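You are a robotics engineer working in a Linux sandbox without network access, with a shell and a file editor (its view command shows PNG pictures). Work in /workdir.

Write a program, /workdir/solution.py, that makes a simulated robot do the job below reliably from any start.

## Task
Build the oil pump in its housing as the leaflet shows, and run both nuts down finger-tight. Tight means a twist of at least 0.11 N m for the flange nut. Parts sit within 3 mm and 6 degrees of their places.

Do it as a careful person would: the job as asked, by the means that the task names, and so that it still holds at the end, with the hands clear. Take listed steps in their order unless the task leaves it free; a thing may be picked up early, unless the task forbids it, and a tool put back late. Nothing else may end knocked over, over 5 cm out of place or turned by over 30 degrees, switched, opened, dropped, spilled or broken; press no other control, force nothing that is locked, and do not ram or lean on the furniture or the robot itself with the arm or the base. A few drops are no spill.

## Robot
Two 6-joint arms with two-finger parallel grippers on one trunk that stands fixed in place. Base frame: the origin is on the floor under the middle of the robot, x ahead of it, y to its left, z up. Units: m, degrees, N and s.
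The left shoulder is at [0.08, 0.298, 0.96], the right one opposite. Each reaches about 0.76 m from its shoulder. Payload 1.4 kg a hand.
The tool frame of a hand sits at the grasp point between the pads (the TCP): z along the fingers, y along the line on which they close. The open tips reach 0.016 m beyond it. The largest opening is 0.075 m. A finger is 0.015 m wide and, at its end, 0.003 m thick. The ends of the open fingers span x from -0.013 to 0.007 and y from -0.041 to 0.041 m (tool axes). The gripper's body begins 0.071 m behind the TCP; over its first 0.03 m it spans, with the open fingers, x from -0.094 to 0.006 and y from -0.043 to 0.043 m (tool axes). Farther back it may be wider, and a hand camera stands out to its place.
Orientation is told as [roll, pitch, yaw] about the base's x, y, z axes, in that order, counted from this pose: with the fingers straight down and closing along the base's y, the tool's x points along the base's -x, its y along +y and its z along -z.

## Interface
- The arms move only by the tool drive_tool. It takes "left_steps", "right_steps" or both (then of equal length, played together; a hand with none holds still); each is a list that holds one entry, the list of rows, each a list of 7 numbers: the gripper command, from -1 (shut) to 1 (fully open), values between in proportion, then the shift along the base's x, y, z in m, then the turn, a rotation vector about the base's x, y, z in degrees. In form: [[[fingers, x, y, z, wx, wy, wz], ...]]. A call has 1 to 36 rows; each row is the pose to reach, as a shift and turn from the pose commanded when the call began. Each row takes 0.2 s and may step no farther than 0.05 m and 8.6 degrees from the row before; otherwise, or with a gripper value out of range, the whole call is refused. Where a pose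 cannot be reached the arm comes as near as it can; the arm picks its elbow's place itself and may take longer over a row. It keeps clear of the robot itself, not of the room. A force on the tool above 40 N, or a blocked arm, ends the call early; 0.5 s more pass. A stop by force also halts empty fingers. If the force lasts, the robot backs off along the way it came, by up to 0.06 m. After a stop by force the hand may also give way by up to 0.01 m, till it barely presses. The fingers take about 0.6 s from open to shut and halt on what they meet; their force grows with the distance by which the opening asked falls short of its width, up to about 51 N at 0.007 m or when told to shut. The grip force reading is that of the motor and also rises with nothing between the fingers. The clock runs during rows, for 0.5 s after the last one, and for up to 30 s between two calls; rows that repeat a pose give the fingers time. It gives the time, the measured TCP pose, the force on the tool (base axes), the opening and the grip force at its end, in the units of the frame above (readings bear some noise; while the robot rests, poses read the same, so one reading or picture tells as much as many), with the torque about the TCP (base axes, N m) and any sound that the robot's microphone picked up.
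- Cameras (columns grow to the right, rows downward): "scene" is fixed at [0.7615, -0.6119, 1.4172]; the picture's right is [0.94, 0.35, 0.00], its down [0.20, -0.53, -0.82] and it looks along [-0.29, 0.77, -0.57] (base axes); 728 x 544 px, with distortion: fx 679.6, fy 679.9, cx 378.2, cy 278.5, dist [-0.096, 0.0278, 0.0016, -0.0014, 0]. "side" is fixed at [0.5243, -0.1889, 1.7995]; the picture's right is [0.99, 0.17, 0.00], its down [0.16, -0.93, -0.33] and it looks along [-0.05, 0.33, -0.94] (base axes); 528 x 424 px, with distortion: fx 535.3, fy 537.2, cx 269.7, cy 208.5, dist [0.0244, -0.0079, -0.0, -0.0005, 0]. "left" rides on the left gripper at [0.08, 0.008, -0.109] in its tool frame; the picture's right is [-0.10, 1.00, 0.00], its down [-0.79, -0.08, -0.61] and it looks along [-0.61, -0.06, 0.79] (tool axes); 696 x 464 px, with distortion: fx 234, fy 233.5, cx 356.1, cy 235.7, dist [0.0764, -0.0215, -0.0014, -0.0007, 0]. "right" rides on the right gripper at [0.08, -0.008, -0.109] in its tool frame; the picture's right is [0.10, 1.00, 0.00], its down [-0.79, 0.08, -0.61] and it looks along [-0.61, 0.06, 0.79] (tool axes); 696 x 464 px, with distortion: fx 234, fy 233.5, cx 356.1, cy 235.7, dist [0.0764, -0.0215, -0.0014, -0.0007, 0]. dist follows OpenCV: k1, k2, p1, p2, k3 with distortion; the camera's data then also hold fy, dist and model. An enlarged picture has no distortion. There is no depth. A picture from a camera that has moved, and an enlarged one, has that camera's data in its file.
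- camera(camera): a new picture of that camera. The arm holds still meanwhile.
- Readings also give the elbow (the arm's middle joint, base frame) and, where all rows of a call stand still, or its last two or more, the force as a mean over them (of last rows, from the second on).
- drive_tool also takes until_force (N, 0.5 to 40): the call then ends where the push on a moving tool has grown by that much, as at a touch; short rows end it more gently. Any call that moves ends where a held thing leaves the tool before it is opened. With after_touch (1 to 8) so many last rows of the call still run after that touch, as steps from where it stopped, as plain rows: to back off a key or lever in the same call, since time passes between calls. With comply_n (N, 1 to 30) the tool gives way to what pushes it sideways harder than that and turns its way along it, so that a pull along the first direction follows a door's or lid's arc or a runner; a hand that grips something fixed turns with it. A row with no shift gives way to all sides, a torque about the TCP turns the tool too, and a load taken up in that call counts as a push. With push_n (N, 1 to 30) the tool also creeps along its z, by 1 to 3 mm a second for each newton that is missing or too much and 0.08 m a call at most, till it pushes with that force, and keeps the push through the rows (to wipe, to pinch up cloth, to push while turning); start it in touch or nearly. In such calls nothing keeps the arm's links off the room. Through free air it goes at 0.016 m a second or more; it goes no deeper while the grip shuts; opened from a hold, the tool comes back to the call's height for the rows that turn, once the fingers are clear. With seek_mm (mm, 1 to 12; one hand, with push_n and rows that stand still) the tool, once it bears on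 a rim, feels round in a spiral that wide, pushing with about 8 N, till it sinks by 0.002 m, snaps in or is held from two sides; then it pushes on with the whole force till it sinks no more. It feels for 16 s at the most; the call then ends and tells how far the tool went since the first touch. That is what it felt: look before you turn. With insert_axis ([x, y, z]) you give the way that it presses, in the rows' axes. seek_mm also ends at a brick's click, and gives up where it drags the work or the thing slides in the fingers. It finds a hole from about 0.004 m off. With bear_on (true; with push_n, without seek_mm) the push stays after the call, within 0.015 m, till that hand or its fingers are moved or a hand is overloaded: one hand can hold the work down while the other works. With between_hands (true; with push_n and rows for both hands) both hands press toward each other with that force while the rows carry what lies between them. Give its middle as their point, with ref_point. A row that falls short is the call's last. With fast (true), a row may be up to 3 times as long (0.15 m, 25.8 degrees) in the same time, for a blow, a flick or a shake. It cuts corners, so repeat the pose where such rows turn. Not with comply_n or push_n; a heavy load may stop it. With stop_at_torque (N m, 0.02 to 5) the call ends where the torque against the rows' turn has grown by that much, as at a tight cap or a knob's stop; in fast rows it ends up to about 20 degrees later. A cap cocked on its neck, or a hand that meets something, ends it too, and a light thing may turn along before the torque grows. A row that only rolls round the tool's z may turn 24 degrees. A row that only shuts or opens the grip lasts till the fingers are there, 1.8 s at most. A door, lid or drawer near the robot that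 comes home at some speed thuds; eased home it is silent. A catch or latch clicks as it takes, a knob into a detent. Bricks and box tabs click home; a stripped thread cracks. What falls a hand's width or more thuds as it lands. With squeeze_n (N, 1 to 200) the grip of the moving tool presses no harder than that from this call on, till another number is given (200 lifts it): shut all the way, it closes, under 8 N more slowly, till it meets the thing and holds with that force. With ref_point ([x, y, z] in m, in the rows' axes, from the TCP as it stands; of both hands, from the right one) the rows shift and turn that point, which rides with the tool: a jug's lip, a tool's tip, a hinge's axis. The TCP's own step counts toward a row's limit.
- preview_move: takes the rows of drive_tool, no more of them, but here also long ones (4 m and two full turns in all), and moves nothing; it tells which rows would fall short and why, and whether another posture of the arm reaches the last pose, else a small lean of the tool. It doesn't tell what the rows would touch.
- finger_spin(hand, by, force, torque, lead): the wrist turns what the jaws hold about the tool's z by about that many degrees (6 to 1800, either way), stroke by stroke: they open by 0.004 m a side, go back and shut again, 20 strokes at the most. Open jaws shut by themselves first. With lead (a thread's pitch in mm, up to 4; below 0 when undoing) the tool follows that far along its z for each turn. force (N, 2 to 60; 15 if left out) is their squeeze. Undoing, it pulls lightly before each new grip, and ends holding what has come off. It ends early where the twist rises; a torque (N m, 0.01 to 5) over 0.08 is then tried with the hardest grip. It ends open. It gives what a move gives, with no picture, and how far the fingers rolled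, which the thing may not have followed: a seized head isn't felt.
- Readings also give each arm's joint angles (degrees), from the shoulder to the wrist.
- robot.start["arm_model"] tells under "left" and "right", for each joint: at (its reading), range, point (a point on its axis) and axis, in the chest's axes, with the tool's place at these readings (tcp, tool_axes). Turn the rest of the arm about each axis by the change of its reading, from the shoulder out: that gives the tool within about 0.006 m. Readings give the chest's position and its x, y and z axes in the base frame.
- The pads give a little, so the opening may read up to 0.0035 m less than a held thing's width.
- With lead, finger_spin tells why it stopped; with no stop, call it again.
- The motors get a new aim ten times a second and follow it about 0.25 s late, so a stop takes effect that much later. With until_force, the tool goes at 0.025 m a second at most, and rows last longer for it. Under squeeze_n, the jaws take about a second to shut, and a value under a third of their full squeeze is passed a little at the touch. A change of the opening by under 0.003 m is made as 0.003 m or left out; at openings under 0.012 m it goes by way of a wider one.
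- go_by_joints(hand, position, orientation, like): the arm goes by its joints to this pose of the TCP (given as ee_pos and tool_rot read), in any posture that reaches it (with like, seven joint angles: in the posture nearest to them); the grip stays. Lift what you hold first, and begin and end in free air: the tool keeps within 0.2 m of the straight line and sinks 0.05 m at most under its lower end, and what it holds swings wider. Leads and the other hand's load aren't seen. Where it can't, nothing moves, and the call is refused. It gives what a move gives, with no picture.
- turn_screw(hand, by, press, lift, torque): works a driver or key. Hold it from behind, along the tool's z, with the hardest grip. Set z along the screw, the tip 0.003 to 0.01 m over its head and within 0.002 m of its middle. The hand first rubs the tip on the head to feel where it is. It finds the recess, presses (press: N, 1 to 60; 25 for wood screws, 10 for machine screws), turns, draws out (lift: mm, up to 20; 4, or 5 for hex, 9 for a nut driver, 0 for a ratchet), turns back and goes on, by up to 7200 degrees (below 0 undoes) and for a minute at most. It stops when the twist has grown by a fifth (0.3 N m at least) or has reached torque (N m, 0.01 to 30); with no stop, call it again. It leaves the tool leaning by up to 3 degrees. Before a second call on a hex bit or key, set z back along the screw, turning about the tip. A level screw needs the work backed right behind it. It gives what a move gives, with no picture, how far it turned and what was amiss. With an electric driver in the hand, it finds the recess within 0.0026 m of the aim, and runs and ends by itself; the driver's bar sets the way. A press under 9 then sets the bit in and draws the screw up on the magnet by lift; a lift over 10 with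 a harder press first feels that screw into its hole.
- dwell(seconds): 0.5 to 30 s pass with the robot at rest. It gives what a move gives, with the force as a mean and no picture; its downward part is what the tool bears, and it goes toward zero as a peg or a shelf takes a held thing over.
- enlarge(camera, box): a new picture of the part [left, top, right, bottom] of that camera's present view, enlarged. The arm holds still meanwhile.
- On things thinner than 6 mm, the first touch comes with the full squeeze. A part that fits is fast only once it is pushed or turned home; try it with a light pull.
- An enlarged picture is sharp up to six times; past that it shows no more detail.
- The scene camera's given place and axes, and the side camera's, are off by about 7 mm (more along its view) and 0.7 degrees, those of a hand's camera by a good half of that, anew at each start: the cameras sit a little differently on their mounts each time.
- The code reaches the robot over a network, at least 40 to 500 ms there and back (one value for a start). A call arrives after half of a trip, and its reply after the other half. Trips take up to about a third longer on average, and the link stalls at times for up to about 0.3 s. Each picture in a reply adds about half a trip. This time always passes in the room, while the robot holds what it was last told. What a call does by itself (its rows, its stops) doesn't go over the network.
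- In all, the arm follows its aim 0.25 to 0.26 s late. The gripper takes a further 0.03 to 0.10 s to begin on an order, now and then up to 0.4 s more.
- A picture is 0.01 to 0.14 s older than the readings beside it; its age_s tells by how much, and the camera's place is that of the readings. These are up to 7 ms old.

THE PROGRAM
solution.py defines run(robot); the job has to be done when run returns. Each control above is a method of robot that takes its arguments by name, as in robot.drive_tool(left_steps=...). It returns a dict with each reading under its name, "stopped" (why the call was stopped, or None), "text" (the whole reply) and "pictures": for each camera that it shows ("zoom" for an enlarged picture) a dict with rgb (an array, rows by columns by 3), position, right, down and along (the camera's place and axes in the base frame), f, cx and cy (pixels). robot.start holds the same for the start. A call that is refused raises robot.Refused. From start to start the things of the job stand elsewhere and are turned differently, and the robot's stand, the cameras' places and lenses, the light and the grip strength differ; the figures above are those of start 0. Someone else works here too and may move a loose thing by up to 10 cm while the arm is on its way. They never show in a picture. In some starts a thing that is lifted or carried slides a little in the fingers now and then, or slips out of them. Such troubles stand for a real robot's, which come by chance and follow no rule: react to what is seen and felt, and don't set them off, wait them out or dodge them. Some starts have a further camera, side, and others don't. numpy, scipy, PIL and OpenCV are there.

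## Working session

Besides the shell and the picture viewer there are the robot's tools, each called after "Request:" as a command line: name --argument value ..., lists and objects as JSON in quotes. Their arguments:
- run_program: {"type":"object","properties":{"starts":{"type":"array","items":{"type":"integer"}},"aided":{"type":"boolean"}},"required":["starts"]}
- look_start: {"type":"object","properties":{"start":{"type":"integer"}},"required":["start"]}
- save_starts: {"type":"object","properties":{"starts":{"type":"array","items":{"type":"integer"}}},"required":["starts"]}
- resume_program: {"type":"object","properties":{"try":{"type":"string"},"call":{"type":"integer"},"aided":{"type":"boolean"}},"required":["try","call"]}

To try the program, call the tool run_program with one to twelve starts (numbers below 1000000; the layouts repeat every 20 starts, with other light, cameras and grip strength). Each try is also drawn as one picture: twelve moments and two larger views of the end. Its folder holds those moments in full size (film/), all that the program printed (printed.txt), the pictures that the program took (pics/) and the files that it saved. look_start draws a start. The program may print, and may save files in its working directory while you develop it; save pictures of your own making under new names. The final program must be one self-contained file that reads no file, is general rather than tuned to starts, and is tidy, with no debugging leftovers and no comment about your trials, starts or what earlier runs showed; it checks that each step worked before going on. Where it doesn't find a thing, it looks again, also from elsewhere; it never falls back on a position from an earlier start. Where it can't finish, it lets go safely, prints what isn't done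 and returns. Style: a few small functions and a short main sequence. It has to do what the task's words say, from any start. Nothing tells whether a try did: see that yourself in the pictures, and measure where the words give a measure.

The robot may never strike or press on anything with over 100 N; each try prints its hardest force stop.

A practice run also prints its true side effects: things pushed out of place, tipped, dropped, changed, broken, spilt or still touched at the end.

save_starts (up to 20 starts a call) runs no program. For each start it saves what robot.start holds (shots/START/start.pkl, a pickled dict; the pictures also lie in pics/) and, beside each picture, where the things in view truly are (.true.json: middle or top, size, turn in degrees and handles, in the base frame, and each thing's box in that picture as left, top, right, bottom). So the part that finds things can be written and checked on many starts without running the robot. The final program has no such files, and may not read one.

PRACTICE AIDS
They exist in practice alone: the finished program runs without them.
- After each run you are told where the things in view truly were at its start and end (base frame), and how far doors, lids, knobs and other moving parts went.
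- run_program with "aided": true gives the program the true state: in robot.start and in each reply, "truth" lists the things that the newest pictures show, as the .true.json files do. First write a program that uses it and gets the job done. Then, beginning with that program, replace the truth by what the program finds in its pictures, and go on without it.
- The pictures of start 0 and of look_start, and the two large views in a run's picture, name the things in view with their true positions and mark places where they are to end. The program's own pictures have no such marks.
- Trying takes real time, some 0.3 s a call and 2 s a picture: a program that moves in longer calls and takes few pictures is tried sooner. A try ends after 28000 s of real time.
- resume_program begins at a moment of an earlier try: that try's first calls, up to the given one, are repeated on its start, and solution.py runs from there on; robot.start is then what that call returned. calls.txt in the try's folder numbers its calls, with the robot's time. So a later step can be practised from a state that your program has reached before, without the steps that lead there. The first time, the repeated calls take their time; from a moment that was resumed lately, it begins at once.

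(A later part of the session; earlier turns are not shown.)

```bash
cd /workdir/src; cat a_*.py b_*.py c_*.py
```

```text
"""Builds the oil pump: outer rotor, inner rotor, plunger, spring, cover, then both nuts.

Everything is measured against the pump's jig by fitting edge models to pictures. The same
sightings calibrate the soft arms, which are then nudged through their friction to each place.
Lengths are in metres and angles in radians; only the shape tables are in millimetres.
"""
import itertools
from dataclasses import dataclass

import cv2
import numpy as np
from scipy import ndimage
from scipy.spatial import ConvexHull, cKDTree
from scipy.spatial.transform import Rotation

MM, DEG = 0.001, np.pi / 180
X, Y, Z = 0, 1, 2
SAME = np.eye(4)
inv, norm = np.linalg.inv, np.linalg.norm


class Trouble(Exception):
    """A step did not work out."""


# ---------------------------------------------------------------- geometry

def shift(x=0.0, y=0.0, z=0.0):
    pose = np.eye(4)
    pose[:3, 3] = x, y, z
    return pose


def turn(axis, angle):
    """Rotation about a coordinate axis as a pose; an array of angles gives an array of poses."""
    pose = np.tile(SAME, np.shape(angle) + (1, 1))
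    i, j = (axis + 1) % 3, (axis + 2) % 3
    pose[..., i, i] = pose[..., j, j] = np.cos(angle)
    pose[..., j, i], pose[..., i, j] = np.sin(angle), -np.sin(angle)
    return pose


def raised(pose, height):
    return shift(z=height) @ pose


def twist(step):
    """The pose for a shift and a rotation vector."""
    pose = shift(*step[:3])
    pose[:3, :3] = Rotation.from_rotvec(step[3:]).as_matrix()
    return pose


def untwist(pose):
    return np.r_[pose[:3, 3], Rotation.from_matrix(pose[:3, :3]).as_rotvec()]


def gap(start, end):
    """Shift and rotation vector from one pose to another, in base axes."""
    return np.r_[end[:3, 3] - start[:3, 3], untwist(end @ inv(start))[3:]]


def adjoint(pose):
    """Carries small twists from the pose's own frame into its parent's."""
    axes = pose[:3, :3]
    return np.block([[axes, np.cross(pose[:3, 3], axes.T).T], [np.zeros((3, 3)), axes]])


def spread(across, up, tilt, yaw):
    """Covariance of a pose, from standard deviations in millimetres and degrees."""
    return np.diag(np.square([across * MM, across * MM, up * MM, tilt * DEG, tilt * DEG, yaw * DEG]))


def moved(pose, points):
    return points @ np.swapaxes(pose[..., :3, :3], -1, -2) + pose[..., None, :3, 3]


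def box(xs, ys, zs):
    return np.array(list(itertools.product(xs, ys, zs)), float)


def unit(vectors):
    return vectors / (norm(vectors, axis=-1, keepdims=True) + 1e-12)


def wrapped(angle, period=2 * np.pi):
    return (angle + period / 2) % period - period / 2


def heading(vector):
    return np.arctan2(vector[1], vector[0])


# ---------------------------------------------------------------- shapes (millimetres)

def ring(radius, x=0.0, y=0.0, corners=60, phase=0.0):
    angles = np.arange(corners) * 2 * np.pi / corners + phase * DEG
    return np.c_[x + radius * np.cos(angles), y + radius * np.sin(angles)]


def rectangle(half_x, half_y):
    return np.array([[1.0, -1], [1, 1], [-1, 1], [-1, -1]]) * [half_x, half_y]


def belt(*circles):
    """The outline of a belt laid anticlockwise round circles given as (radius, x, y)."""
    circles = np.array(circles, float)
    steps = np.roll(circles, -1, 0) - circles
    leave = heading(steps.T[1:]) - np.arccos(-steps[:, 0] / norm(steps[:, 1:], axis=1))
    arcs = [a + np.linspace(0, (b - a) % (2 * np.pi), 14) for a, b in zip(np.roll(leave, 1), leave)]
    return np.vstack([c[1:] + c[0] * np.c_[np.cos(arc), np.sin(arc)] for c, arc in zip(circles, arcs)])


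def carved(centres, radius, limit):
    """What is left of a disc of radius `limit` when circles are cut out of its rim."""
    rays = ring(1, corners=240)
    along = rays @ centres.T
    chord = along ** 2 - (centres ** 2).sum(1) + radius ** 2
    hits = np.where((chord > 0) & (along > 0), along - np.sqrt(abs(chord)), limit)
    return rays * np.minimum(hits.min(1), limit)[:, None]


def walk(outline, count):
    """Evenly spaced points on an outline, with their tangents."""
    steps = np.roll(outline, -1, 0) - outline
    marks = np.r_[0, np.cumsum(norm(steps, axis=1))]
    at = (np.arange(count) + 0.5) * marks[-1] / count
    i = np.searchsorted(marks, at) - 1
    return outline[i] + unit(steps)[i] * (at - marks[i])[:, None], unit(steps)[i]


def layers(outline, *heights):
    return np.vstack([np.c_[outline, np.full(len(outline), z)] for z in heights])


def perimeter(outline):
    return norm(np.roll(outline, -1, 0) - outline, axis=1).sum()


class Body:
    """A solid of upright prisms (outline, bottom, top, flags, samples round the outline).

    Flags: t, b and s if its top rim, bottom rim and sides show as edges; h for a hole;
    m for a mere marking. Of a rounded body only the silhouette shows.
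    """
    CELL = 0.5

    def __init__(self, *prisms, rounded=False):
        self.prisms, self.rounded = prisms, rounded
        rims, skin = [], []
        for outline, bottom, top, flags, count in prisms:
            points, tangents = walk(outline, count)
            for flag, z, facing in ('t', top, 1), ('b', bottom, -1):
                if flag in flags:
                    facing *= not set('hm') & set(flags)
                    rims.append(np.c_[layers(points, z) * MM, layers(tangents, 0), np.full(count, facing)])
            if 'm' not in flags:
                heights = np.linspace(bottom, top, int((top - bottom) / 4) + 2)
                skin.append(layers(walk(outline, int(perimeter(outline) / 3))[0], *heights))
        self.rims, self.skin = np.vstack(rims), np.vstack(skin) * MM
        self.low, self.high = self.skin.min(0) / MM - 2, self.skin.max(0) / MM + 2
        self.middle = self.skin.mean(0)
        self.radius = norm(self.skin - self.middle, axis=1).max()
        self.solid = np.zeros(((self.high - self.low) / self.CELL).astype(int)[::-1] + 2, bool)
        for outline, bottom, top, flags, _ in prisms:
            mask = np.zeros(self.solid.shape[1:], np.uint8)
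            cv2.fillPoly(mask, [np.round((outline - self.low[:2]) / self.CELL * 16).astype(np.int32)], 1, shift=4)
            a, b = (round((z - self.low[Z]) / self.CELL) for z in (bottom, top))
            if 'h' in flags:
                self.solid[a:b + 1] &= mask == 0
            elif 'm' not in flags:
                self.solid[a:b] |= cv2.erode(mask, np.ones((3, 3))) > 0

    def edges(self, eye):
        """Points and tangents on the rims that face the eye and on the sides' silhouettes."""
        points, tangents, facing = self.rims[:, :3], self.rims[:, 3:6], self.rims[:, 6]
        sight = eye - points
        end, side = sight[:, Z] * facing > 0, np.cross(sight, tangents)[:, Z] > 0
        shown = (facing == 0) | (end ^ side if self.rounded else end | side)
        points, tangents = [points[shown]], [tangents[shown]]
        for outline, bottom, top, flags, count in self.prisms:
            if 's' in flags:
                steps, sight = np.roll(outline, -1, 0) - outline, eye[:2] / MM - outline
                front = sight[:, X] * steps[:, Y] > sight[:, Y] * steps[:, X]
                count = max(2, int((top - bottom) * count / perimeter(outline)))
                heights = bottom + (top - bottom) * (np.arange(count) + 0.5) / count
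                points.append(layers(outline[front != np.roll(front, 1)], *heights) * MM)
                tangents.append(np.tile([0, 0, 1.0], (len(points[-1]), 1)))
        return np.vstack(points), np.vstack(tangents)

    def hides(self, points, eye):
        points, eye = points / MM, eye / MM
        rays = unit(eye - points) + 1e-9
        a, b = (self.low - points) / rays, (self.high - points) / rays
        enter = np.maximum(np.minimum(a, b).max(1), 1.0)
        leave = np.minimum(np.maximum(a, b).min(1), norm(eye - points, axis=1))
        hit = leave > enter
        along = enter[hit, None] + (leave - enter)[hit, None] * np.linspace(0, 1, 50) ** 1.3
        cell = ((points[hit, None] + along[..., None] * rays[hit, None] - self.low) / self.CELL + 0.5).astype(int)
        hit[hit] = self.solid[cell[..., Z], cell[..., Y], cell[..., X]].any(1)
        return hit

    def heights(self, points):
        """How high the solid stands under each point; 0 beside it."""
        levels = np.arange(1, len(self.solid) + 1, dtype=np.float32) * self.CELL + self.low[Z]
        cells = (points[..., :2] / MM - self.low[:2]) / self.CELL
        return ndimage.map_coordinates((self.solid.T * levels).max(-1), np.moveaxis(cells, -1, 0), order=0) * MM


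class Block:
    """A convex solid, given by its corners."""

    def __init__(self, corners):
        self.faces = ConvexHull(np.array(corners) * MM).equations

    def hides(self, points, eye):
        outside = points @ self.faces[:, :3].T + self.faces[:, 3]
        rate = (eye - points) @ self.faces[:, :3].T + 1e-12
        crossing = -outside / rate
        return np.where(rate < 0, crossing, 0).max(1) < np.where(rate > 0, crossing, 1).min(1)


class Wire:
    """Bare straight edges, given as (from, to, samples)."""

    def __init__(self, *lines):
        self.points = np.vstack([np.linspace(a, b, 2 * n + 1)[1::2] for a, b, n in lines]) * MM
        self.tangents = np.vstack([np.tile(unit(np.subtract(b, a)), (n, 1)) for a, b, n in lines])

    def edges(self, eye):
        return self.points, self.tangents

    def hides(self, points, eye):
        return np.zeros(len(points), bool)


class Screen:
    """A body that only blocks the view."""

    def __init__(self, body):
        self.hides = body.hides

    def edges(self, eye):
        return np.zeros((2, 0, 3))


def placed(pose, things):
    """Things are lists of (shape, pose); this moves them all."""
    return [(shape, pose @ at) for shape, at in things]


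def in_sight(points, eye, blockers):
    shown = np.ones(points.shape[:-1], bool)
    for shape, pose in blockers:
        shown[shown] = ~shape.hides(moved(inv(pose), points[shown]), moved(inv(pose), eye[None])[0])
    return shown


# ---------------------------------------------------------------- the pump

BENCH_HEIGHT = 0.74
LEAFLET, NEIGHBOUR = 0.195, (0.34, -0.105)  # where the leaflet and the next workplace begin, in the jig's frame
PLATE, DECK, FLOOR, STUD_TOP = 8.0, 44.5, 24.5, 65.5
STUDS, BORE, SHAFT = ((47, 17), (-47, -17)), (-40, 20), (3.5, 0)
CASING = belt((35, 0, 0), (12, *STUDS[0]), (35, 0, 0), (14, *BORE), (12, *STUDS[1]))
ROLLING = ring(21, corners=720) + ring(3.5, corners=720)[np.arange(720) * 5 % 720]

JIG = Body(
    (rectangle(84.75, 57.45), 0, PLATE, 't', 110), (CASING, PLATE, DECK, 'ts', 130),
    (rectangle(10, 10) + (8, -39), 14, 34, '', 4),
    (ring(26.25), FLOOR, DECK - 1.28, 'htb', 50), (ring(27.35), DECK - 1, DECK, 'ht', 60),
    (ring(7.2, *BORE), 10, DECK - 1.28, 'ht', 20), (ring(8.28, *BORE), DECK - 1, DECK, 'ht', 24),
    (ring(6.15, *SHAFT), 15, FLOOR - 0.6, 'ht', 16), (ring(6.7, *SHAFT), FLOOR - 1, FLOOR, 'ht', 16),
    *[(ring(3.9, *at), DECK, STUD_TOP - 1, 's', 14) for at in STUDS],
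    *[(ring(3.0, *at), 0, STUD_TOP, 'mt', 12) for at in STUDS],
    *[(ring(7.92, *at), PLATE, 9.5, 't', 16) for at in rectangle(75, 48)],
    *[(ring(5.8, *at, 6, 30), PLATE, 14, '', 12) for at in rectangle(75, 48)])
HOLDER = Body((rectangle(26, 26), 0, 16, 'tbs', 80), (ring(6.5), 5, 16, 'ht', 20))
OUTER_ROTOR = Body(
    (ring(26), 0.8, 19.3, 'tbs', 70), (ring(25.5), 19.3, 19.8, 't', 70),
    (carved(ring(21.15, corners=5, phase=36), 8.2, 20.4), 0, 19.8, 'htb', 110))
INNER_ROTOR = Body(
    (carved(ROLLING, 8.4, 20), 7.8, 27.6, 'tbs', 80), (ring(6), 27.6, 57.4, 'ts', 24),
    (ring(5.45, corners=6), 57.4, 67.8, 'ts', 24), (ring(6), 1.6, 7.8, 'bs', 24))
PLUNGER = Body(
    (ring(6.95), 0.8, 7.5, 'tbs', 40), (ring(6.95), 12.5, 19.25, 'tbs', 40), (ring(6.2), 0, 20.1, 't', 80))
SPRING = Body((ring(6.25), 0.2, 21.8, 'tbs', 48), rounded=True)
COVER = Body(
    (CASING, 0, 7.05, 'tbs', 130), (ring(10.5, *BORE), 7.05, 11.6, 'tbs', 24),
    (ring(12.95, *SHAFT), 7.05, 23.5, 'tbs', 36), (ring(12.45, *SHAFT), 7.05, 24, 't', 36),
    (ring(6.6, *SHAFT), 0, 24, 'ht', 24), *[(ring(4.67, *at), 0, 7.05, 'ht', 18) for at in STUDS])
NUT = Body(
    (ring(8.6), 0, 0.87, 'tb', 40), (ring(7.53, corners=6, phase=30), 2.5, 11, 'ts', 48),
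    (ring(3.8), 0, 11, 'ht', 24))


@dataclass(eq=False)
class Part:
    """A loose thing. Sizes are in millimetres; heights are those of its underside above the bench."""
    name: str
    body: Body
    colour: str
    period: int  # degrees after which it looks the same again; 0 if round
    seat: tuple = (0, 0, 0)  # where it belongs on the jig
    gates: tuple = ()  # heights at which it enters something
    release: float = 0  # height to which it is led
    width: float = 0  # between the pads
    tips: float = 0  # of the fingertips above its underside
    axis: tuple = (0, 0)  # of what the pads take hold of
    pose: np.ndarray = None
    seated: bool = False
    tried: tuple = ()  # tool poses of earlier goes at it

    @property
    def things(self):
        return [(self.body, SAME)]

    @property
    def keyed(self):
        """Whether it matters how the part is turned in its seat."""
        return self.period > 60

    @property
    def lies(self):
        return self.pose[Z, Z] < 0.5

    @property
    def equivalents(self):
        """Its pose and, as the round parts are alike at both ends, that of a lying one end for end."""
        flip = shift(z=2 * self.body.middle[Z]) @ turn(X, np.pi)
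        return [self.pose, self.pose @ flip] if self.lies and not self.period else [self.pose]

    def lost(self, why):
        """Forgets where the part is, so that it is looked for afresh, and gives the trouble to raise."""
        self.pose = None
        return Trouble(f'the {self.name} {why}')

    def around(self, margin):
        """The corners of a box round the part."""
        return moved(self.pose, box(*np.c_[self.body.low * MM - margin, self.body.high * MM + margin]))

    def covers(self, spot):
        return norm((moved(self.pose, self.body.skin) - spot)[:, :2], axis=1).min() < 0.22 * self.body.radius + 5 * MM

    def rests(self, spot):
        """The poses in which it may stand or lie at a spot."""
        poses = list(turn(Z, np.arange(0, self.period or 1, 12) * DEG))
        if self.body.high[Z] > 2 * self.body.high[X]:
            lying = turn(Y, 90 * DEG) @ turn(Z, 45 * DEG)
            lying = raised(lying, -moved(lying, self.body.skin)[:, Z].min())
            poses += list(turn(Z, np.arange(0, 360 if self.period else 180, 12) * DEG) @ lying)
        return [shift(*spot - [*pose[:2, :3] @ self.body.middle, 0]) @ pose for pose in poses]


def pump_parts():
    """The parts in the leaflet's order; a nut's seat is the start of its thread."""
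    return [Part('outer rotor', OUTER_ROTOR, 'grey', 72, (0, 0, FLOOR), (DECK,), 37.5, 52, 9),
            Part('inner rotor', INNER_ROTOR, 'grey', 90, (*SHAFT, 16.7), (36.5,), 18.5, 12, 38),
            Part('plunger', PLUNGER, 'yellow', 0, (*BORE, 10), (DECK,), 37.5, 13.9, 9.5),
            Part('spring', SPRING, 'blue', 0, (*BORE, 30), (DECK,), 36.5, 13, 10.5),
            Part('cover', COVER, 'grey', 360, (0, 0, DECK), (84.5, STUD_TOP), 46, 25.9, 12.5, SHAFT),
            Part('first nut', NUT, 'yellow', 60, (*STUDS[0], 58.7), (STUD_TOP,), 56, 13, 3.2),
            Part('second nut', NUT, 'yellow', 60, (*STUDS[1], 58.7), (STUD_TOP,), 56, 13, 3.2)]


# ---------------------------------------------------------------- pictures

# Log ratios of red and of blue to green, counted from those of the bench.
COLOURS = dict(bench=(0, 0), navy=(0.04, 0.29), blue=(-0.22, 0.48), grey=(0.15, 0.09), wood=(0.37, -0.25), yellow=(0.22, -0.4))
DARK = -0.35  # steel that mirrors the bench has its tint, but is at least this much darker


class View:
    """A picture with its lens, the best known pose of its camera and the hands that were in the way."""

    def __init__(self, picture):
        self.rgb = picture['rgb']
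        self.size = np.array(self.rgb.shape[1::-1])
        self.focal = np.array([picture['f'], picture.get('fy', picture['f'])])
        self.centre = np.array([picture['cx'], picture['cy']])
        self.dist = picture.get('dist')
        u, _, v = np.linalg.svd(np.array([picture['right'], picture['down'], picture['along']]).T)
        self.pose = shift(*picture['position'])
        self.pose[:3, :3] = u @ v
        self.hands, self.cache = [], {}

    def lens(self, points):
        """Pixels of points given in the camera's frame."""
        depth = np.maximum(points[..., Z], MM)
        x, y = points[..., X] / depth, points[..., Y] / depth
        if self.dist is not None:
            k1, k2, p1, p2, _ = self.dist
            r2 = np.minimum(x * x + y * y, 3.3)
            gain = 1 + k1 * r2 + k2 * r2 * r2 + 2 * (p1 * np.clip(y, -2, 2) + p2 * np.clip(x, -2, 2))
            x, y = x * gain + p2 * r2, y * gain + p1 * r2
        return np.stack([x, y], -1) * self.focal + self.centre

    def project(self, points):
        return self.lens(moved(inv(self.pose), points))

    def frames(self, pixels):
        return ((pixels > 3) & (pixels < self.size - 4)).all(-1)

    def tints(self, points):
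        """Red to green, blue to green and green at some points, as logarithms, and which points are in the picture."""
        pixels = self.project(points)
        column, row = np.clip(pixels + 0.5, 0, self.size - 1).astype(int).T
        r, g, b = np.log(cv2.GaussianBlur(self.rgb, (0, 0), 0.7)[row, column] + 8.0).T
        return np.stack([r - g, b - g, g], -1), self.frames(pixels)

    def colours(self, points, blockers):
        """The colour's name at each point that is in sight; the greenest part of the bench sets the white balance."""
        ground, framed = self.tints(box(np.arange(0.25, 0.7, 0.01), np.arange(-0.4, 0.5, 0.01), [BENCH_HEIGHT]))
        greenest = np.argsort(ground[:, :2].sum(1) + 9 * ~framed)[:framed.sum() // 2 + 1]
        tints, framed = self.tints(points)
        tints -= np.median(ground[greenest], axis=0)
        names = np.array(list(COLOURS))[norm(tints[..., None, :2] - list(COLOURS.values()), axis=-1).argmin(-1)]
        names[(names == 'bench') & (tints[..., 2] < DARK)] = 'grey'
        return np.where(framed & in_sight(points, self.pose[:3, 3], [*self.hands, *blockers]), names, '')

    def pixels_per_metre(self, pose):
        return self.focal[0] / max((inv(self.pose) @ pose)[Z, 3], 0.03)

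    def leverage(self, pose):
        """The weight of shifts at a pose: the squared angle by which they show."""
        ray = pose[:3, 3] - self.pose[:3, 3]
        return (np.eye(3) - np.outer(unit(ray), unit(ray))) / (ray @ ray)

    def outline(self, things, blockers):
        """The visible edge points of things, with their pixels and their normals in the picture."""
        points, ahead = [], []
        for shape, pose in things:
            at, tangents = shape.edges((inv(pose) @ self.pose)[:3, 3])
            points.append(moved(pose, at))
            ahead.append(moved(pose, at + tangents * 0.1 * MM))
        points, ahead = np.vstack(points), np.vstack(ahead)
        shown = self.frames(self.project(points)) & in_sight(points, self.pose[:3, 3], [*self.hands, *things, *blockers])
        pixels = self.project(points[shown])
        return points[shown], pixels, unit(self.project(ahead[shown]) - pixels)[:, ::-1] * [1, -1]

    def edges_across(self, pixels, normals, reach):
        """Offsets and weights of the picture's edges along each normal."""
        blur = 0.8 if reach < 8 else 1.3
        if blur not in self.cache:
            self.cache[blur] = cv2.GaussianBlur(self.rgb.astype(np.float32), (0, 0), blur)
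        steps, profile = np.arange(-reach - 2, reach + 3), 0
        for aside in -1.5, 0, 1.5:
            at = (pixels + aside * normals[:, ::-1] * [1, -1])[:, None] + steps[:, None] * normals[:, None]
            profile += cv2.remap(self.cache[blur], at.astype(np.float32), None, cv2.INTER_LINEAR,
                                 borderMode=cv2.BORDER_REPLICATE) / 3
        slope = norm(profile[:, 2:] - profile[:, :-2], axis=-1)
        a, b, c = slope[:, :-2], slope[:, 1:-1], slope[:, 2:]
        peak = (b > a) & (b >= c) & (b > 5)
        offsets = steps[2:-2] + np.where(peak, 0.5 * (a - c) / np.minimum(a - 2 * b + c, -1e-6), 0)
        return offsets, peak * b * b / (b * b + 15 ** 2)

    def edge_maps(self, scale):
        """Edge strength in eight directions, in a picture shrunk by `scale`."""
        if scale not in self.cache:
            small = cv2.resize(self.rgb, None, fx=1 / scale, fy=1 / scale, interpolation=cv2.INTER_AREA)
            small = cv2.GaussianBlur(small.astype(np.float32), (0, 0), 0.8)
            dx, dy = cv2.Sobel(small, -1, 1, 0) / 8, cv2.Sobel(small, -1, 0, 1) / 8
            xx, yy, xy = (dx * dx).sum(-1), (dy * dy).sum(-1), (dx * dy).sum(-1)
            self.cache[scale] = np.array([
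                cv2.GaussianBlur(((xx - yy) * c + 2 * xy * s) / (xx + yy + 60), (0, 0), 0.8)
                for c, s in ring(1, corners=8)], np.float32)
        return self.cache[scale]

    def slide(self, things, blockers, reach):
        """Slides the outline over the picture: (score, shift square to the view) of its best place."""
        _, pixels, normals = self.outline(things, blockers)
        if len(pixels) < 12:
            return 0.0, np.zeros(3)
        density = self.pixels_per_metre(things[0][1])
        scale = int(np.clip(np.ptp(pixels, axis=0).max() / 50, 1, 6))
        half = int(min(reach * density, 300) / scale) + 1
        maps = np.pad(self.edge_maps(scale), ((0, 0), (half, half + 2), (half, half + 2)))
        cells = np.round((pixels + 0.5) / scale - 0.5).astype(int)
        ways = np.round(heading(normals.T) * 8 / np.pi).astype(int) % 8
        score = sum(maps[w, y:y + 2 * half + 1, x:x + 2 * half + 1] for (x, y), w in zip(cells, ways))
        best = np.array(np.unravel_index(score.argmax(), score.shape)[::-1]) - half
        return score.max() / (len(pixels) + 10), self.pose[:3, :2] @ best * scale / density


@dataclass
class Fit:
    pose: np.ndarray
    cov: np.ndarray
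    shares: list

    @property
    def quality(self):
        """The share of the model's visible edges that the pictures confirm."""
        return float(np.mean(self.shares)) if self.shares else 0.0


def best(fits):
    return max(fits, key=lambda fit: fit.quality)


def fit_edges(views, things, pose, cov, blockers=(), reaches=(14, 8, 5, 3, 3), prior=None):
    """Refines the pose of things until their edges lie on those in the views.

    `cov` tells how far it may be from the prior pose, in base axes about its own origin.
    """
    prior, stiffness = pose if prior is None else prior, inv(cov)
    for reach in reaches:
        found = []
        for view in views:
            points, pixels, normals = view.outline(placed(pose, things), blockers)
            if len(points) >= 12:
                found.append((view, moved(inv(pose), points), pixels, normals,
                              *view.edges_across(pixels, normals, reach)))
        for width in reach * np.array([0.6, 0.4, 0.25]):
            seen, pull, shares = np.eye(6), stiffness @ gap(pose, prior), []
            for view, points, pixels, normals, offsets, weights in found:
                points = moved(pose, points)
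                now = view.project(points)
                rate = ((view.project(points + 1e-5 * np.eye(3)[:, None]) - now) * normals).sum(-1).T / 1e-5
                rate = np.c_[rate, np.cross(points - pose[:3, 3], rate)]
                miss = offsets - ((now - pixels) * normals).sum(1)[:, None]
                weight = weights / (1 + (miss / width) ** 2) ** 2
                best = np.arange(len(points)), weight.argmax(1)
                miss, weight = miss[best], weight[best]
                seen += (rate.T * weight) @ rate / (2 * width) ** 2
                pull += rate.T @ (weight * miss) / (2 * width) ** 2
                close = np.clip(0.2 * MM * view.pixels_per_metre(pose), 1.0, 2.0)
                shares.append(np.mean(((abs(offsets - ((now - pixels) * normals).sum(1)[:, None]) < close)
                                       & (weights > 0)).any(1)))
            step = np.linalg.solve(seen + stiffness, pull)
            pose = shift(*pose[:3, 3]) @ twist(step) @ shift(*-pose[:3, 3]) @ pose
    return Fit(pose, inv(seen), shares)


def locate(views, things, pose, cov, blockers, reach):
    """Like fit_edges, for things whose outline may show as far as `reach` from where it is expected."""
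    stiffness, pull = inv(cov[:3, :3]) * (0.04 * DEG) ** 2, np.zeros(3)
    for view in views:
        score, offset = view.slide(placed(pose, things), blockers, reach)
        stiffness += score * view.leverage(pose)
        pull += score * view.leverage(pose) @ offset
    slid, near, far = shift(*np.linalg.solve(stiffness, pull)) @ pose, (6, 4, 3), (20, 12, 7, 4, 3)
    return best(fit_edges(views, things, start, cov, blockers, reaches, pose)
                for start, reaches in ((pose, near), (pose, far), (slid, far)))
```

```bash
cd /workdir/src; cat d_*.py e_*.py
```

```text
# ---------------------------------------------------------------- the arms

DOWN = turn(Y, np.pi)
JOINT_AXES = (Z, Y, Y, Y, X, Z)
LINKS = np.array([(0.02, 0, 0), (0, 0, 0.264), (0.245, 0, 0.06), (0, 0, -0.074), (0, 0, 0), (-0.044, 0, -0.1663)])
MASSES = np.array([0, 1.47, 0.98, 0.47, 0.4, 0.7])
MASS_CENTRES = np.array([(0, 0, 0), (0, 0, 0.13), (0.12, 0, 0.054), (0, 0, -0.05), (0, 0, -0.04), (0, 0, -0.08)])
JOINT_RANGE = np.array([[-140, -80, -56, -170, -80, -112], [140, 110, 78, -6, 80, 112]]) * DEG
FRICTION = np.array([0.4, 1.65, 1.0, 0.92, 0.78, 0.67]) * DEG
PLAY = np.array([0.11, 0, 0, 0.03, 0.05, 0.04]) * DEG
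OPEN = 75 * MM
FINGER = np.array([(16, 5.4, -3, 3.2), (-12, 6.6, -29, 7.3), (-56, 8.5, -70, 23)])  # z, front, back, thickness


def chain(joints):
    """The frames of the six joints and of the tool, in the arm's own base frame."""
    pose, frames = SAME, []
    for i, axis in enumerate(JOINT_AXES):
        frames.append(pose @ turn(axis, joints[..., i]))
        pose = frames[-1] @ shift(*LINKS[i])
    return np.array(frames + [pose @ DOWN])


def solve_joints(pose):
    """The joint angles for one or many tool poses; out of reach, the elbow comes out straight."""
    flange = pose @ DOWN
    wrist = (flange @ shift(*-LINKS[5]))[..., :3, 3]
    swing = np.arctan2(wrist[..., Y], wrist[..., X])
    rest = turn(Z, -swing) @ flange
    pitch = np.arctan2(rest[..., 0, 2], rest[..., 2, 2])
    out = np.hypot(wrist[..., X], wrist[..., Y]) - LINKS[0, X] - LINKS[3, Z] * np.sin(pitch)
    up = wrist[..., Z] - LINKS[3, Z] * np.cos(pitch)
    a, b = norm(LINKS[1]), norm(LINKS[2])
    bend = np.arccos(np.clip((out ** 2 + up ** 2 - a * a - b * b) / (2 * a * b), -1, 1))
    shoulder = np.arctan2(out, up) - np.arctan2(b * np.sin(bend), a + b * np.cos(bend))
    elbow = bend - np.arctan2(LINKS[2, X], LINKS[2, Z])
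    return np.stack([swing, shoulder, elbow, pitch - shoulder - elbow, -np.arcsin(np.clip(rest[..., 1, 2], -1, 1)),
                     np.arctan2(rest[..., 1, 0], rest[..., 1, 1])], -1)


def joint_room(joints):
    """How far the joints are inside their working range."""
    return np.minimum(joints - JOINT_RANGE[0], JOINT_RANGE[1] - joints).min(-1)


def gravity_load(joints):
    frames = chain(joints)
    centres = [moved(frame, centre[None])[..., 0, :] for frame, centre in zip(frames, MASS_CENTRES)]
    levers = [sum(MASSES[k] * (centres[k] - frames[j][..., :3, 3]) for k in range(j, 6)) for j in range(6)]
    return np.stack([(np.cross(lever, [0, 0, -9.81]) * frame[..., :3, axis]).sum(-1)
                     for lever, frame, axis in zip(levers, frames, JOINT_AXES)], -1)


def hand_corners(width):
    """The convex pieces of a hand in its tool frame: four of the fingers, rail, motor and camera."""
    half = width / MM / 2
    pieces = [np.array([(x, side * y, z) for z, front, back, thick in FINGER[i:i + 2]
                        for y in (half, half + thick) for x in (front, back)])
              for i in (0, 1) for side in (1, -1)]
    return pieces + [box((-94, 8), (-52, 52), (-85, -56)), box((-76, -12), (-32, 32), (-270, -85)),
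                     box((72, 104), (-25, 25), (-136, -104))]


def hand_blocks(width):
    """The pieces of a hand, a little enlarged, as things that block a view."""
    return [(Block(c + 0.5 * np.sign(c - c.mean(0))), SAME) for c in hand_corners(width)]


def hand_skin(width):
    """Points all over a hand, densest at the fingertips."""
    skin = []
    for corners, counts in zip(hand_corners(width), 2 * [(9, 2, 5)] + 2 * [(6, 2, 6)] + [(7, 7, 2), (3, 3, 7), (4, 4, 4)]):
        shares = box(*(np.linspace(0, 1, n) for n in counts))[:, None]
        skin.append(np.where(box((0, 1), (0, 1), (0, 1)), shares, 1 - shares).prod(-1) @ corners)
    return np.vstack(skin) * MM


OPEN_HAND = hand_skin(OPEN)


def finger_edges(width):
    """The edges of the fingers that their own hand's camera sees against the bench."""
    corners = np.array([(8.1, 19.1, -44.3), (6.7, 7.3, -12.3), (5.6, 3.85, 11.7), (5.4, 3.2, 15.7), (5.4, 0.3, 15.7),
                        (-2.9, 0.2, 15.7), (-14.1, 0.06, 3.7), (-23.4, 0.54, -6.3), (-38.2, 1.64, -22.3)])
    fingers = [(corners + (0, width / MM / 2, 0)) * (1, side, 1) for side in (1, -1)]
    return Wire(*[line for f in fingers for line in zip(f, f[1:], (20, 14, 3, 4, 5, 10, 7, 10))])


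def pose_path(start, end, step):
    """Poses on the straight way between two poses, about `step` apart, without the first."""
    way = gap(start, end)
    count = int(max(norm(way[:3]), 0.2 * norm(way[3:])) / step) + 1
    return np.array([shift(*start[:3, 3]) @ twist(way * t) @ shift(*-start[:3, 3]) @ start
                     for t in np.linspace(0, 1, count + 1)[1:]])


class Calibration:
    """Where a hand and its camera truly are, fitted to all the camera's sightings of the jig.

    Six unknowns each for the camera's mount, the arm's base, the joints' offsets, their sag under
    load and their play. A state is the motors' angles and where the joints are in their play (-1 to 1).
    """
    DOUBT = np.r_[[0.004] * 3, [0.007] * 3, 0.02, 0.02, 0.008, 0.01, 0.01, 0.02, [0.035] * 6,
                  1e-6, 0.004, 0.004, 0.02, 0.02, 1e-6, 0.55 * PLAY + 1e-6]
    SLACK = 0.06 * DEG

    def __init__(self, base, mount):
        self.told = base, mount
        self.expected = np.vstack([np.zeros((4, 6)), PLAY])
        self.errors = self.expected.copy()
        self.prior = np.diag(self.DOUBT ** -2.0)
        self.cov = inv(self.prior)
        self.sightings, self.rest = [], np.zeros(6)

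    @property
    def mount(self):
        return twist(self.errors[0]) @ self.told[1]

    @property
    def base(self):
        return self.told[0] @ twist(self.errors[1])

    @property
    def play(self):
        return self.errors[4]

    def fitted_joints(self, state):
        joints = state[0] + self.errors[2]
        return joints + self.errors[3] * gravity_load(joints) + self.play * state[1]

    def nearby(self, angles):
        """What the fit left unexplained at the last sighting still holds near that posture."""
        last = self.sightings[-1][0][0] if self.sightings else 0
        return self.rest * np.exp(-norm(angles - last, axis=-1, keepdims=True) / (30 * DEG))

    def frames(self, state):
        return self.base @ chain(self.fitted_joints(state) + self.nearby(state[0]))

    def angles_for(self, pose):
        joints = solve_joints(inv(self.base) @ pose)
        angles = joints - self.errors[3] * gravity_load(joints - self.errors[3] * gravity_load(joints)) - self.errors[2]
        return angles - self.nearby(angles)

    def camera_and_rates(self, state):
        """The fitted camera pose, and its twist for each unknown."""
        joints = self.fitted_joints(state)
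        frames = chain(joints)
        back = inv(frames[6] @ self.mount)
        by_joint = np.stack([adjoint(back @ frame)[:, 3 + axis] for frame, axis in zip(frames, JOINT_AXES)], 1)
        factors = 1, gravity_load(joints), state[1]
        return self.base @ inv(back), np.hstack([adjoint(inv(self.mount)), adjoint(back), *[by_joint * f for f in factors]])

    def camera_cov(self, state):
        rates = self.camera_and_rates(state)[1]
        return rates @ self.cov @ rates.T + rates[:, 12:18] @ rates[:, 12:18].T * self.SLACK ** 2

    def set_mount(self, mount, cov):
        self.errors[0] = self.expected[0] = untwist(mount @ inv(self.told[1]))
        self.prior[:6, :6] = inv(cov + spread(0.3, 0.3, 0.1, 0.1)) + np.diag(self.DOUBT[:6] ** -2.0)

    def add(self, state, camera, cov):
        """Refits all unknowns with a new sighting, which replaces those from much the same state."""
        self.sightings = [(old, *seen) for old, *seen in self.sightings
                          if norm(old[0] - state[0]) > 8 * DEG or old[1][0] * state[1][0] < 0]
        self.sightings.append((state, camera, cov))
        for _ in range(3):
            stiffness, pull = self.prior.copy(), self.prior @ (self.expected - self.errors).ravel()
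            for state, camera, cov in self.sightings:
                fitted, rates = self.camera_and_rates(state)
                slack = rates[:, 12:18] * self.SLACK
                weight, miss = inv(cov + slack @ slack.T), untwist(inv(fitted) @ camera)
                stiffness += rates.T @ weight @ rates
                pull += rates.T @ weight @ miss
            self.cov = inv(stiffness)
            self.errors += (self.cov @ pull).reshape(5, 6)
        self.rest = self.SLACK * slack.T @ weight @ (miss - rates @ self.cov @ pull)


class Arm:
    """One arm. Its joints stick until the command leads them by their friction, so every move adds that lead."""

    def __init__(self, robot, name):
        self.robot, self.name, self.sign = robot, name, 1 if name == 'left' else -1
        self.shoulder = shift(0.06, 0.3 * self.sign, 0.96)
        self.lead = np.array([-FRICTION, FRICTION])
        self.way, self.trail, self.opening, self.aim_known = np.zeros(6), np.zeros(6), OPEN, False
        self.part = self.hold = self.origin = None  # what it carries, how, and from where
        self.motors = self.aim = self.read_motors(robot.start)
        self.lens = View(robot.start['pictures'][name])
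        self.model = Calibration(self.shoulder, inv(self.nominal(self.motors)) @ self.lens.pose)
        self.read(robot.start)

    def nominal(self, angles):
        return self.shoulder @ chain(angles)[6]

    def read_motors(self, reply):
        """The joint readings, sharpened by the finer reading of the tool's position."""
        signs = [-self.sign, 1, 1, 1, self.sign, self.sign]
        motors = (np.delete(reply[f'{self.name}_joint angles'], 2) - [0, 0, 90, 90, 90, 0]) * signs * DEG
        places = self.nominal(motors + 1e-5 * np.eye(7, 6))[:, :3, 3]
        rates = (places[:6] - places[6]) / 1e-5
        return motors + rates @ np.linalg.solve(rates.T @ rates + 0.01 * np.eye(3), reply[f'{self.name}_ee_pos'] - places[6])

    def read(self, reply):
        motors = self.read_motors(reply)
        self.trail = np.clip(self.trail + (self.motors - motors) / np.maximum(self.model.play, 0.03 * DEG), -1, 1)
        self.reply, self.motors, self.width = reply, motors, reply[f'{self.name}_gripper_width']

    @property
    def state(self):
        return self.motors, self.trail

    @property
    def angles(self):
        return self.motors + self.model.play * self.trail

    @property
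    def tool(self):
        return self.model.frames(self.state)[6]

    @property
    def camera(self):
        return self.tool @ self.model.mount

    @property
    def camera_cov(self):
        return self.model.camera_cov(self.state)

    @property
    def holds(self):
        return self.part is not None and self.width > 5 * MM and self.reply[f'{self.name}_grip_force'] > 5

    def correct(self, camera, cov):
        self.model.add(self.state, camera, cov)

    def skeleton(self, angles):
        """Points along the links and on the hand."""
        frames = self.model.frames((angles, 0))
        return np.vstack([*np.linspace(frames[:-1, :3, 3], frames[1:, :3, 3], 6), moved(frames[6], OPEN_HAND[::8])])

    def take_over(self):
        """Makes the commanded pose known, by commanding the pose that the arm is in."""
        self.aim, self.aim_known, pose = self.motors, True, self.nominal(self.motors)
        angles = Rotation.from_matrix((pose @ DOWN)[:3, :3]).as_euler('xyz', degrees=True)
        self.read(self.robot.go_by_joints(hand=self.name, position=pose[:3, 3].tolist(),
                                          orientation=angles.tolist(), like=self.reply[f'{self.name}_joint angles']))

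    def send(self, aims, **options):
        """Plays joint aims as rows; True if they ended at a torque that was asked for."""
        rows = [self.aim]
        for aim in aims:
            step = gap(self.nominal(rows[-1]), self.nominal(aim))
            rows += list(np.linspace(rows[-1], aim, int(max(norm(step[:3]) / 0.047, norm(step[3:]) / (8.2 * DEG))) + 2)[1:])
        for chunk in np.array_split(rows[1:], (len(rows) + 34) // 36):
            steps = [[2 * self.opening / OPEN - 1, *(gap(self.nominal(self.aim), pose) / [1, 1, 1, DEG, DEG, DEG]).tolist()]
                     for pose in self.nominal(chunk)]
            self.read(self.robot.drive_tool(**{f'{self.name}_steps': [steps]}, **options))
            stopped = self.reply['stopped']
            self.aim = self.motors if stopped else chunk[-1]
            self.aim_known &= not stopped and 'out of reach' not in self.reply['text']
            if stopped and 'torque grew' in stopped:
                return True
            if stopped:
                raise Trouble(stopped)
        return False

    def leads(self, way):
        return self.lead.mean(0) + way * ((self.lead[1] - self.lead[0]) / 2 + self.model.play)

    def resting(self, angles):
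        """An aim that moves nothing but keeps the play taken up."""
        return angles + self.leads(self.way * [0.6, 0, 0, 0.3, 0.45, 0.4])

    def follow(self, path, free=True, **options):
        """Leads the joints along a path of angles. A free move also teaches the friction."""
        if not self.aim_known:
            self.take_over()
        steps = np.diff([self.angles, *path], axis=0)
        ways = np.clip(steps / (0.02 * DEG), -1, 1)
        self.way = np.where(abs(ways[-1]) == 1, ways[-1], self.way)
        aims = path + self.leads(ways) + np.clip(steps, -0.5 * DEG, 0.5 * DEG) * [0.4, -0.15, -0.15, 0.1, 0.4, 0.25]
        stopped = self.send([*aims, aims[-1], aims[-1], self.resting(path[-1])], **options)
        if free:
            note('lag', abs(path[-1] - self.angles).max() / DEG)  # DEV
            if abs(path[-1] - self.angles).max() > 4 * DEG:
                self.send([self.angles])
                self.aim_known = False
                raise Trouble(f'the {self.name} arm is held up')
            learnt = 0.5 * np.clip(path[-1] - self.angles, -0.4 * DEG, 0.4 * DEG)
            self.lead += learnt * [ways[-1] == -1, ways[-1] == 1]
            self.lead = np.clip(self.lead, [-1.8 * FRICTION, 0.1 * FRICTION], [-0.1 * FRICTION, 1.8 * FRICTION])
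        return stopped

    def trace(self, poses, free=True, **options):
        return self.follow(self.model.angles_for(poses) + self.angles - self.model.angles_for(self.tool), free, **options)

    def glide(self, pose, step=4 * MM, free=True):
        self.trace(pose_path(self.tool, pose, step), free)

    def nudge(self, goal, point, tolerance):
        """One small step of a frame in the hand toward a goal, by as few joints as pay off."""
        frames = self.model.frames(self.state)
        here = frames[6] @ point
        axes = frames[range(6), :3, JOINT_AXES]
        rates = np.c_[np.cross(axes, here[:3, 3] - frames[:6, :3, 3]), axes].T / tolerance[:, None]
        miss, scatter = gap(here, goal) / tolerance, np.array([0.06, 0.15, 0.2, 0.1, 0.06, 0.08]) * DEG
        options = []
        for used in box((0, 1), (0, 1), (0, 1))[np.indices((8, 8)).reshape(2, -1).T[1:]].reshape(-1, 6):
            step = np.linalg.lstsq(rates * used, miss, rcond=None)[0]
            options.append((30 * np.sum((miss - rates @ step) ** 4) + norm(rates * used * scatter) ** 2, step))
        self.follow(np.array([self.angles + min(options, key=lambda o: o[0])[1]]))

    def settle(self, goal, point=SAME, across=0.7, up=0.8, tilt=0.8):
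        """Nudges a frame in the hand to a goal; the tolerance (mm, degrees) widens the longer it takes.

        A hand that stays far off is touching something, and is left there.
        """
        tolerance = np.sqrt(np.diag(spread(across, up, tilt, tilt)))
        for count in range(16):
            miss = gap(self.tool @ point, goal)
            if abs(miss / tolerance).max() < 1 + (count / 10) ** 3 or count > 1 and norm(miss[:3]) > 8 * MM:
                break
            self.nudge(goal, point, tolerance)

    def set_jaws(self, opening):
        self.opening = float(np.clip(opening, 0, OPEN))
        self.send([self.resting(self.angles)] * 3)


# ---------------------------------------------------------------- the bench

class FixedCamera:
    def __init__(self, robot, name):
        self.name, self.lens = name, View(robot.start['pictures'][name])
        self.camera, self.camera_cov, self.known = self.lens.pose, spread(12, 12, 0.6, 0.6), False

    def correct(self, camera, cov):
        self.camera, self.camera_cov, self.known = camera, cov, True


class Bench:
    """The robot's arms and cameras, and all that is known of the things before them."""

    def __init__(self, robot):
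        self.robot = robot
        self.arms = [Arm(robot, name) for name in ('left', 'right')]
        self.cameras = [FixedCamera(robot, name) for name in ('side', 'scene') if name in robot.start['pictures']]
        self.parts, self.holder = pump_parts(), Part('holder', HOLDER, 'wood', 90)
        self.jig = None

    @property
    def viewers(self):
        return self.arms + [camera for camera in self.cameras if camera.known]

    @property
    def loose(self):
        return [part for part in (*self.parts, self.holder) if not part.seated]

    def other(self, arm):
        return self.arms[arm is self.arms[0]]

    def yaw_of(self, pose):
        return heading((inv(self.jig) @ pose)[:, X])

    def things(self, without=None):
        known = [(p.body, p.pose) for p in (*self.parts, self.holder) if p is not without] + [(JIG, self.jig)]
        return [thing for thing in known if thing[1] is not None]

    def landmarks(self):
        """What the cameras take their bearings on, and what may hide it, in the jig's frame."""
        firm = [JIG] + [part.body for part in self.parts if part.seated and part.body is COVER]
        return placed(inv(self.jig), [(body if body in firm else Screen(body), pose) for body, pose in self.things()])

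    def obstacles(self, without=None, also=()):
        """A function that tells how far points are from all known things, the leaflet and the next workplace."""
        tree = cKDTree(np.vstack([moved(pose, body.skin) for body, pose in (*self.things(without), *also)]))

        def distance(points, limit):
            x, y, z = np.moveaxis(moved(inv(self.jig), points), -1, 0)
            leaflet = np.max([abs(x) - 0.2, LEAFLET + 0.3 * z - y, z - 0.27], axis=0)
            neighbour = np.max([NEIGHBOUR[X] - x, NEIGHBOUR[Y] - y, z - 0.05], axis=0)
            return np.min([tree.query(points, distance_upper_bound=limit)[0], leaflet, neighbour], axis=0).clip(0, limit)

        return distance

    def look(self, viewer, points=None):
        """A new picture from an arm or a fixed camera, enlarged to some points if they are given."""
        if points is None:
            view = View(self.robot.camera(camera=viewer.name)['pictures'][viewer.name])
        else:
            pixels, size = viewer.lens.lens(moved(inv(viewer.camera), points)), viewer.lens.size
            half = np.clip(np.ptp(pixels, axis=0) / 2 + 6, size / 14, size / 2)
            centre = np.clip((pixels.min(0) + pixels.max(0)) / 2, half, size - half)
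            corners = np.r_[centre - half, centre + half].astype(int).tolist()
            view = View(self.robot.enlarge(camera=viewer.name, box=corners)['pictures']['zoom'])
        view.pose = viewer.camera
        for arm in self.arms:
            view.hands += placed(arm.tool, hand_blocks(arm.width + arm.holds * MM)[:-1 if arm is viewer else None])
        return view

    def take_bearing(self, viewer, view):
        """Corrects a view, and the knowledge of its camera, by where the jig shows in it."""
        at_jig = adjoint(shift(*-self.jig[:3, 3]) @ view.pose)
        cov = 4 * at_jig @ viewer.camera_cov @ at_jig.T + spread(3, 3, 0.6, 0.6)
        rough = locate([view], self.landmarks(), self.jig, cov, (), min(3 * np.sqrt(np.trace(cov[:3, :3])), 0.08))
        fit = fit_edges([view], self.landmarks(), rough.pose, cov, (), (12, 8, 5, 3, 2))
        note('bearing', viewer.name, fit.quality, gap(self.jig, fit.pose))  # DEV
        if fit.quality < 0.5:
            snap('nobearing', [view], placed(fit.pose, self.landmarks()))  # DEV
            return False
        view.pose = self.jig @ inv(fit.pose) @ view.pose
        viewer.correct(view.pose, inv(at_jig) @ fit.cov @ inv(at_jig).T)
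        return True

    def look_around(self, *arms):
        """Whole pictures from some arms, which take their bearings on them, and from the fixed cameras."""
        views = [self.look(viewer) for viewer in self.viewers if viewer in (*arms, *self.cameras)]
        for arm, view in zip(arms, views):
            self.take_bearing(arm, view)
        return views

    def look_at_pump(self, viewers, part):
        """Enlarged views of the housing and of a part near it, from the viewers that get their bearings."""
        region = np.vstack([part.around(5 * MM), moved(self.jig, layers(CASING, PLATE, DECK) * MM)])
        views = [self.look(viewer, region) for viewer in viewers]
        return [view for viewer, view in zip(viewers, views) if self.take_bearing(viewer, view)]

    def refit(self, views, part, cov, reach, least=1):
        """Updates a part's pose from some views; False unless at least so many of them show it."""
        rough = locate(views, part.things, part.pose, cov, self.things(part), reach)
        fit = locate(views, part.things, rough.pose, cov, self.things(part), reach)
        note('refit', part.name, np.round(fit.shares, 2), gap(part.pose, fit.pose))  # DEV
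        snap('refit ' + part.name, views, placed(fit.pose, part.things), self.things(part))  # DEV
        shown = fit.quality > 0.45 and len(fit.shares) >= least
        if shown:
            part.pose = fit.pose
        return shown
```

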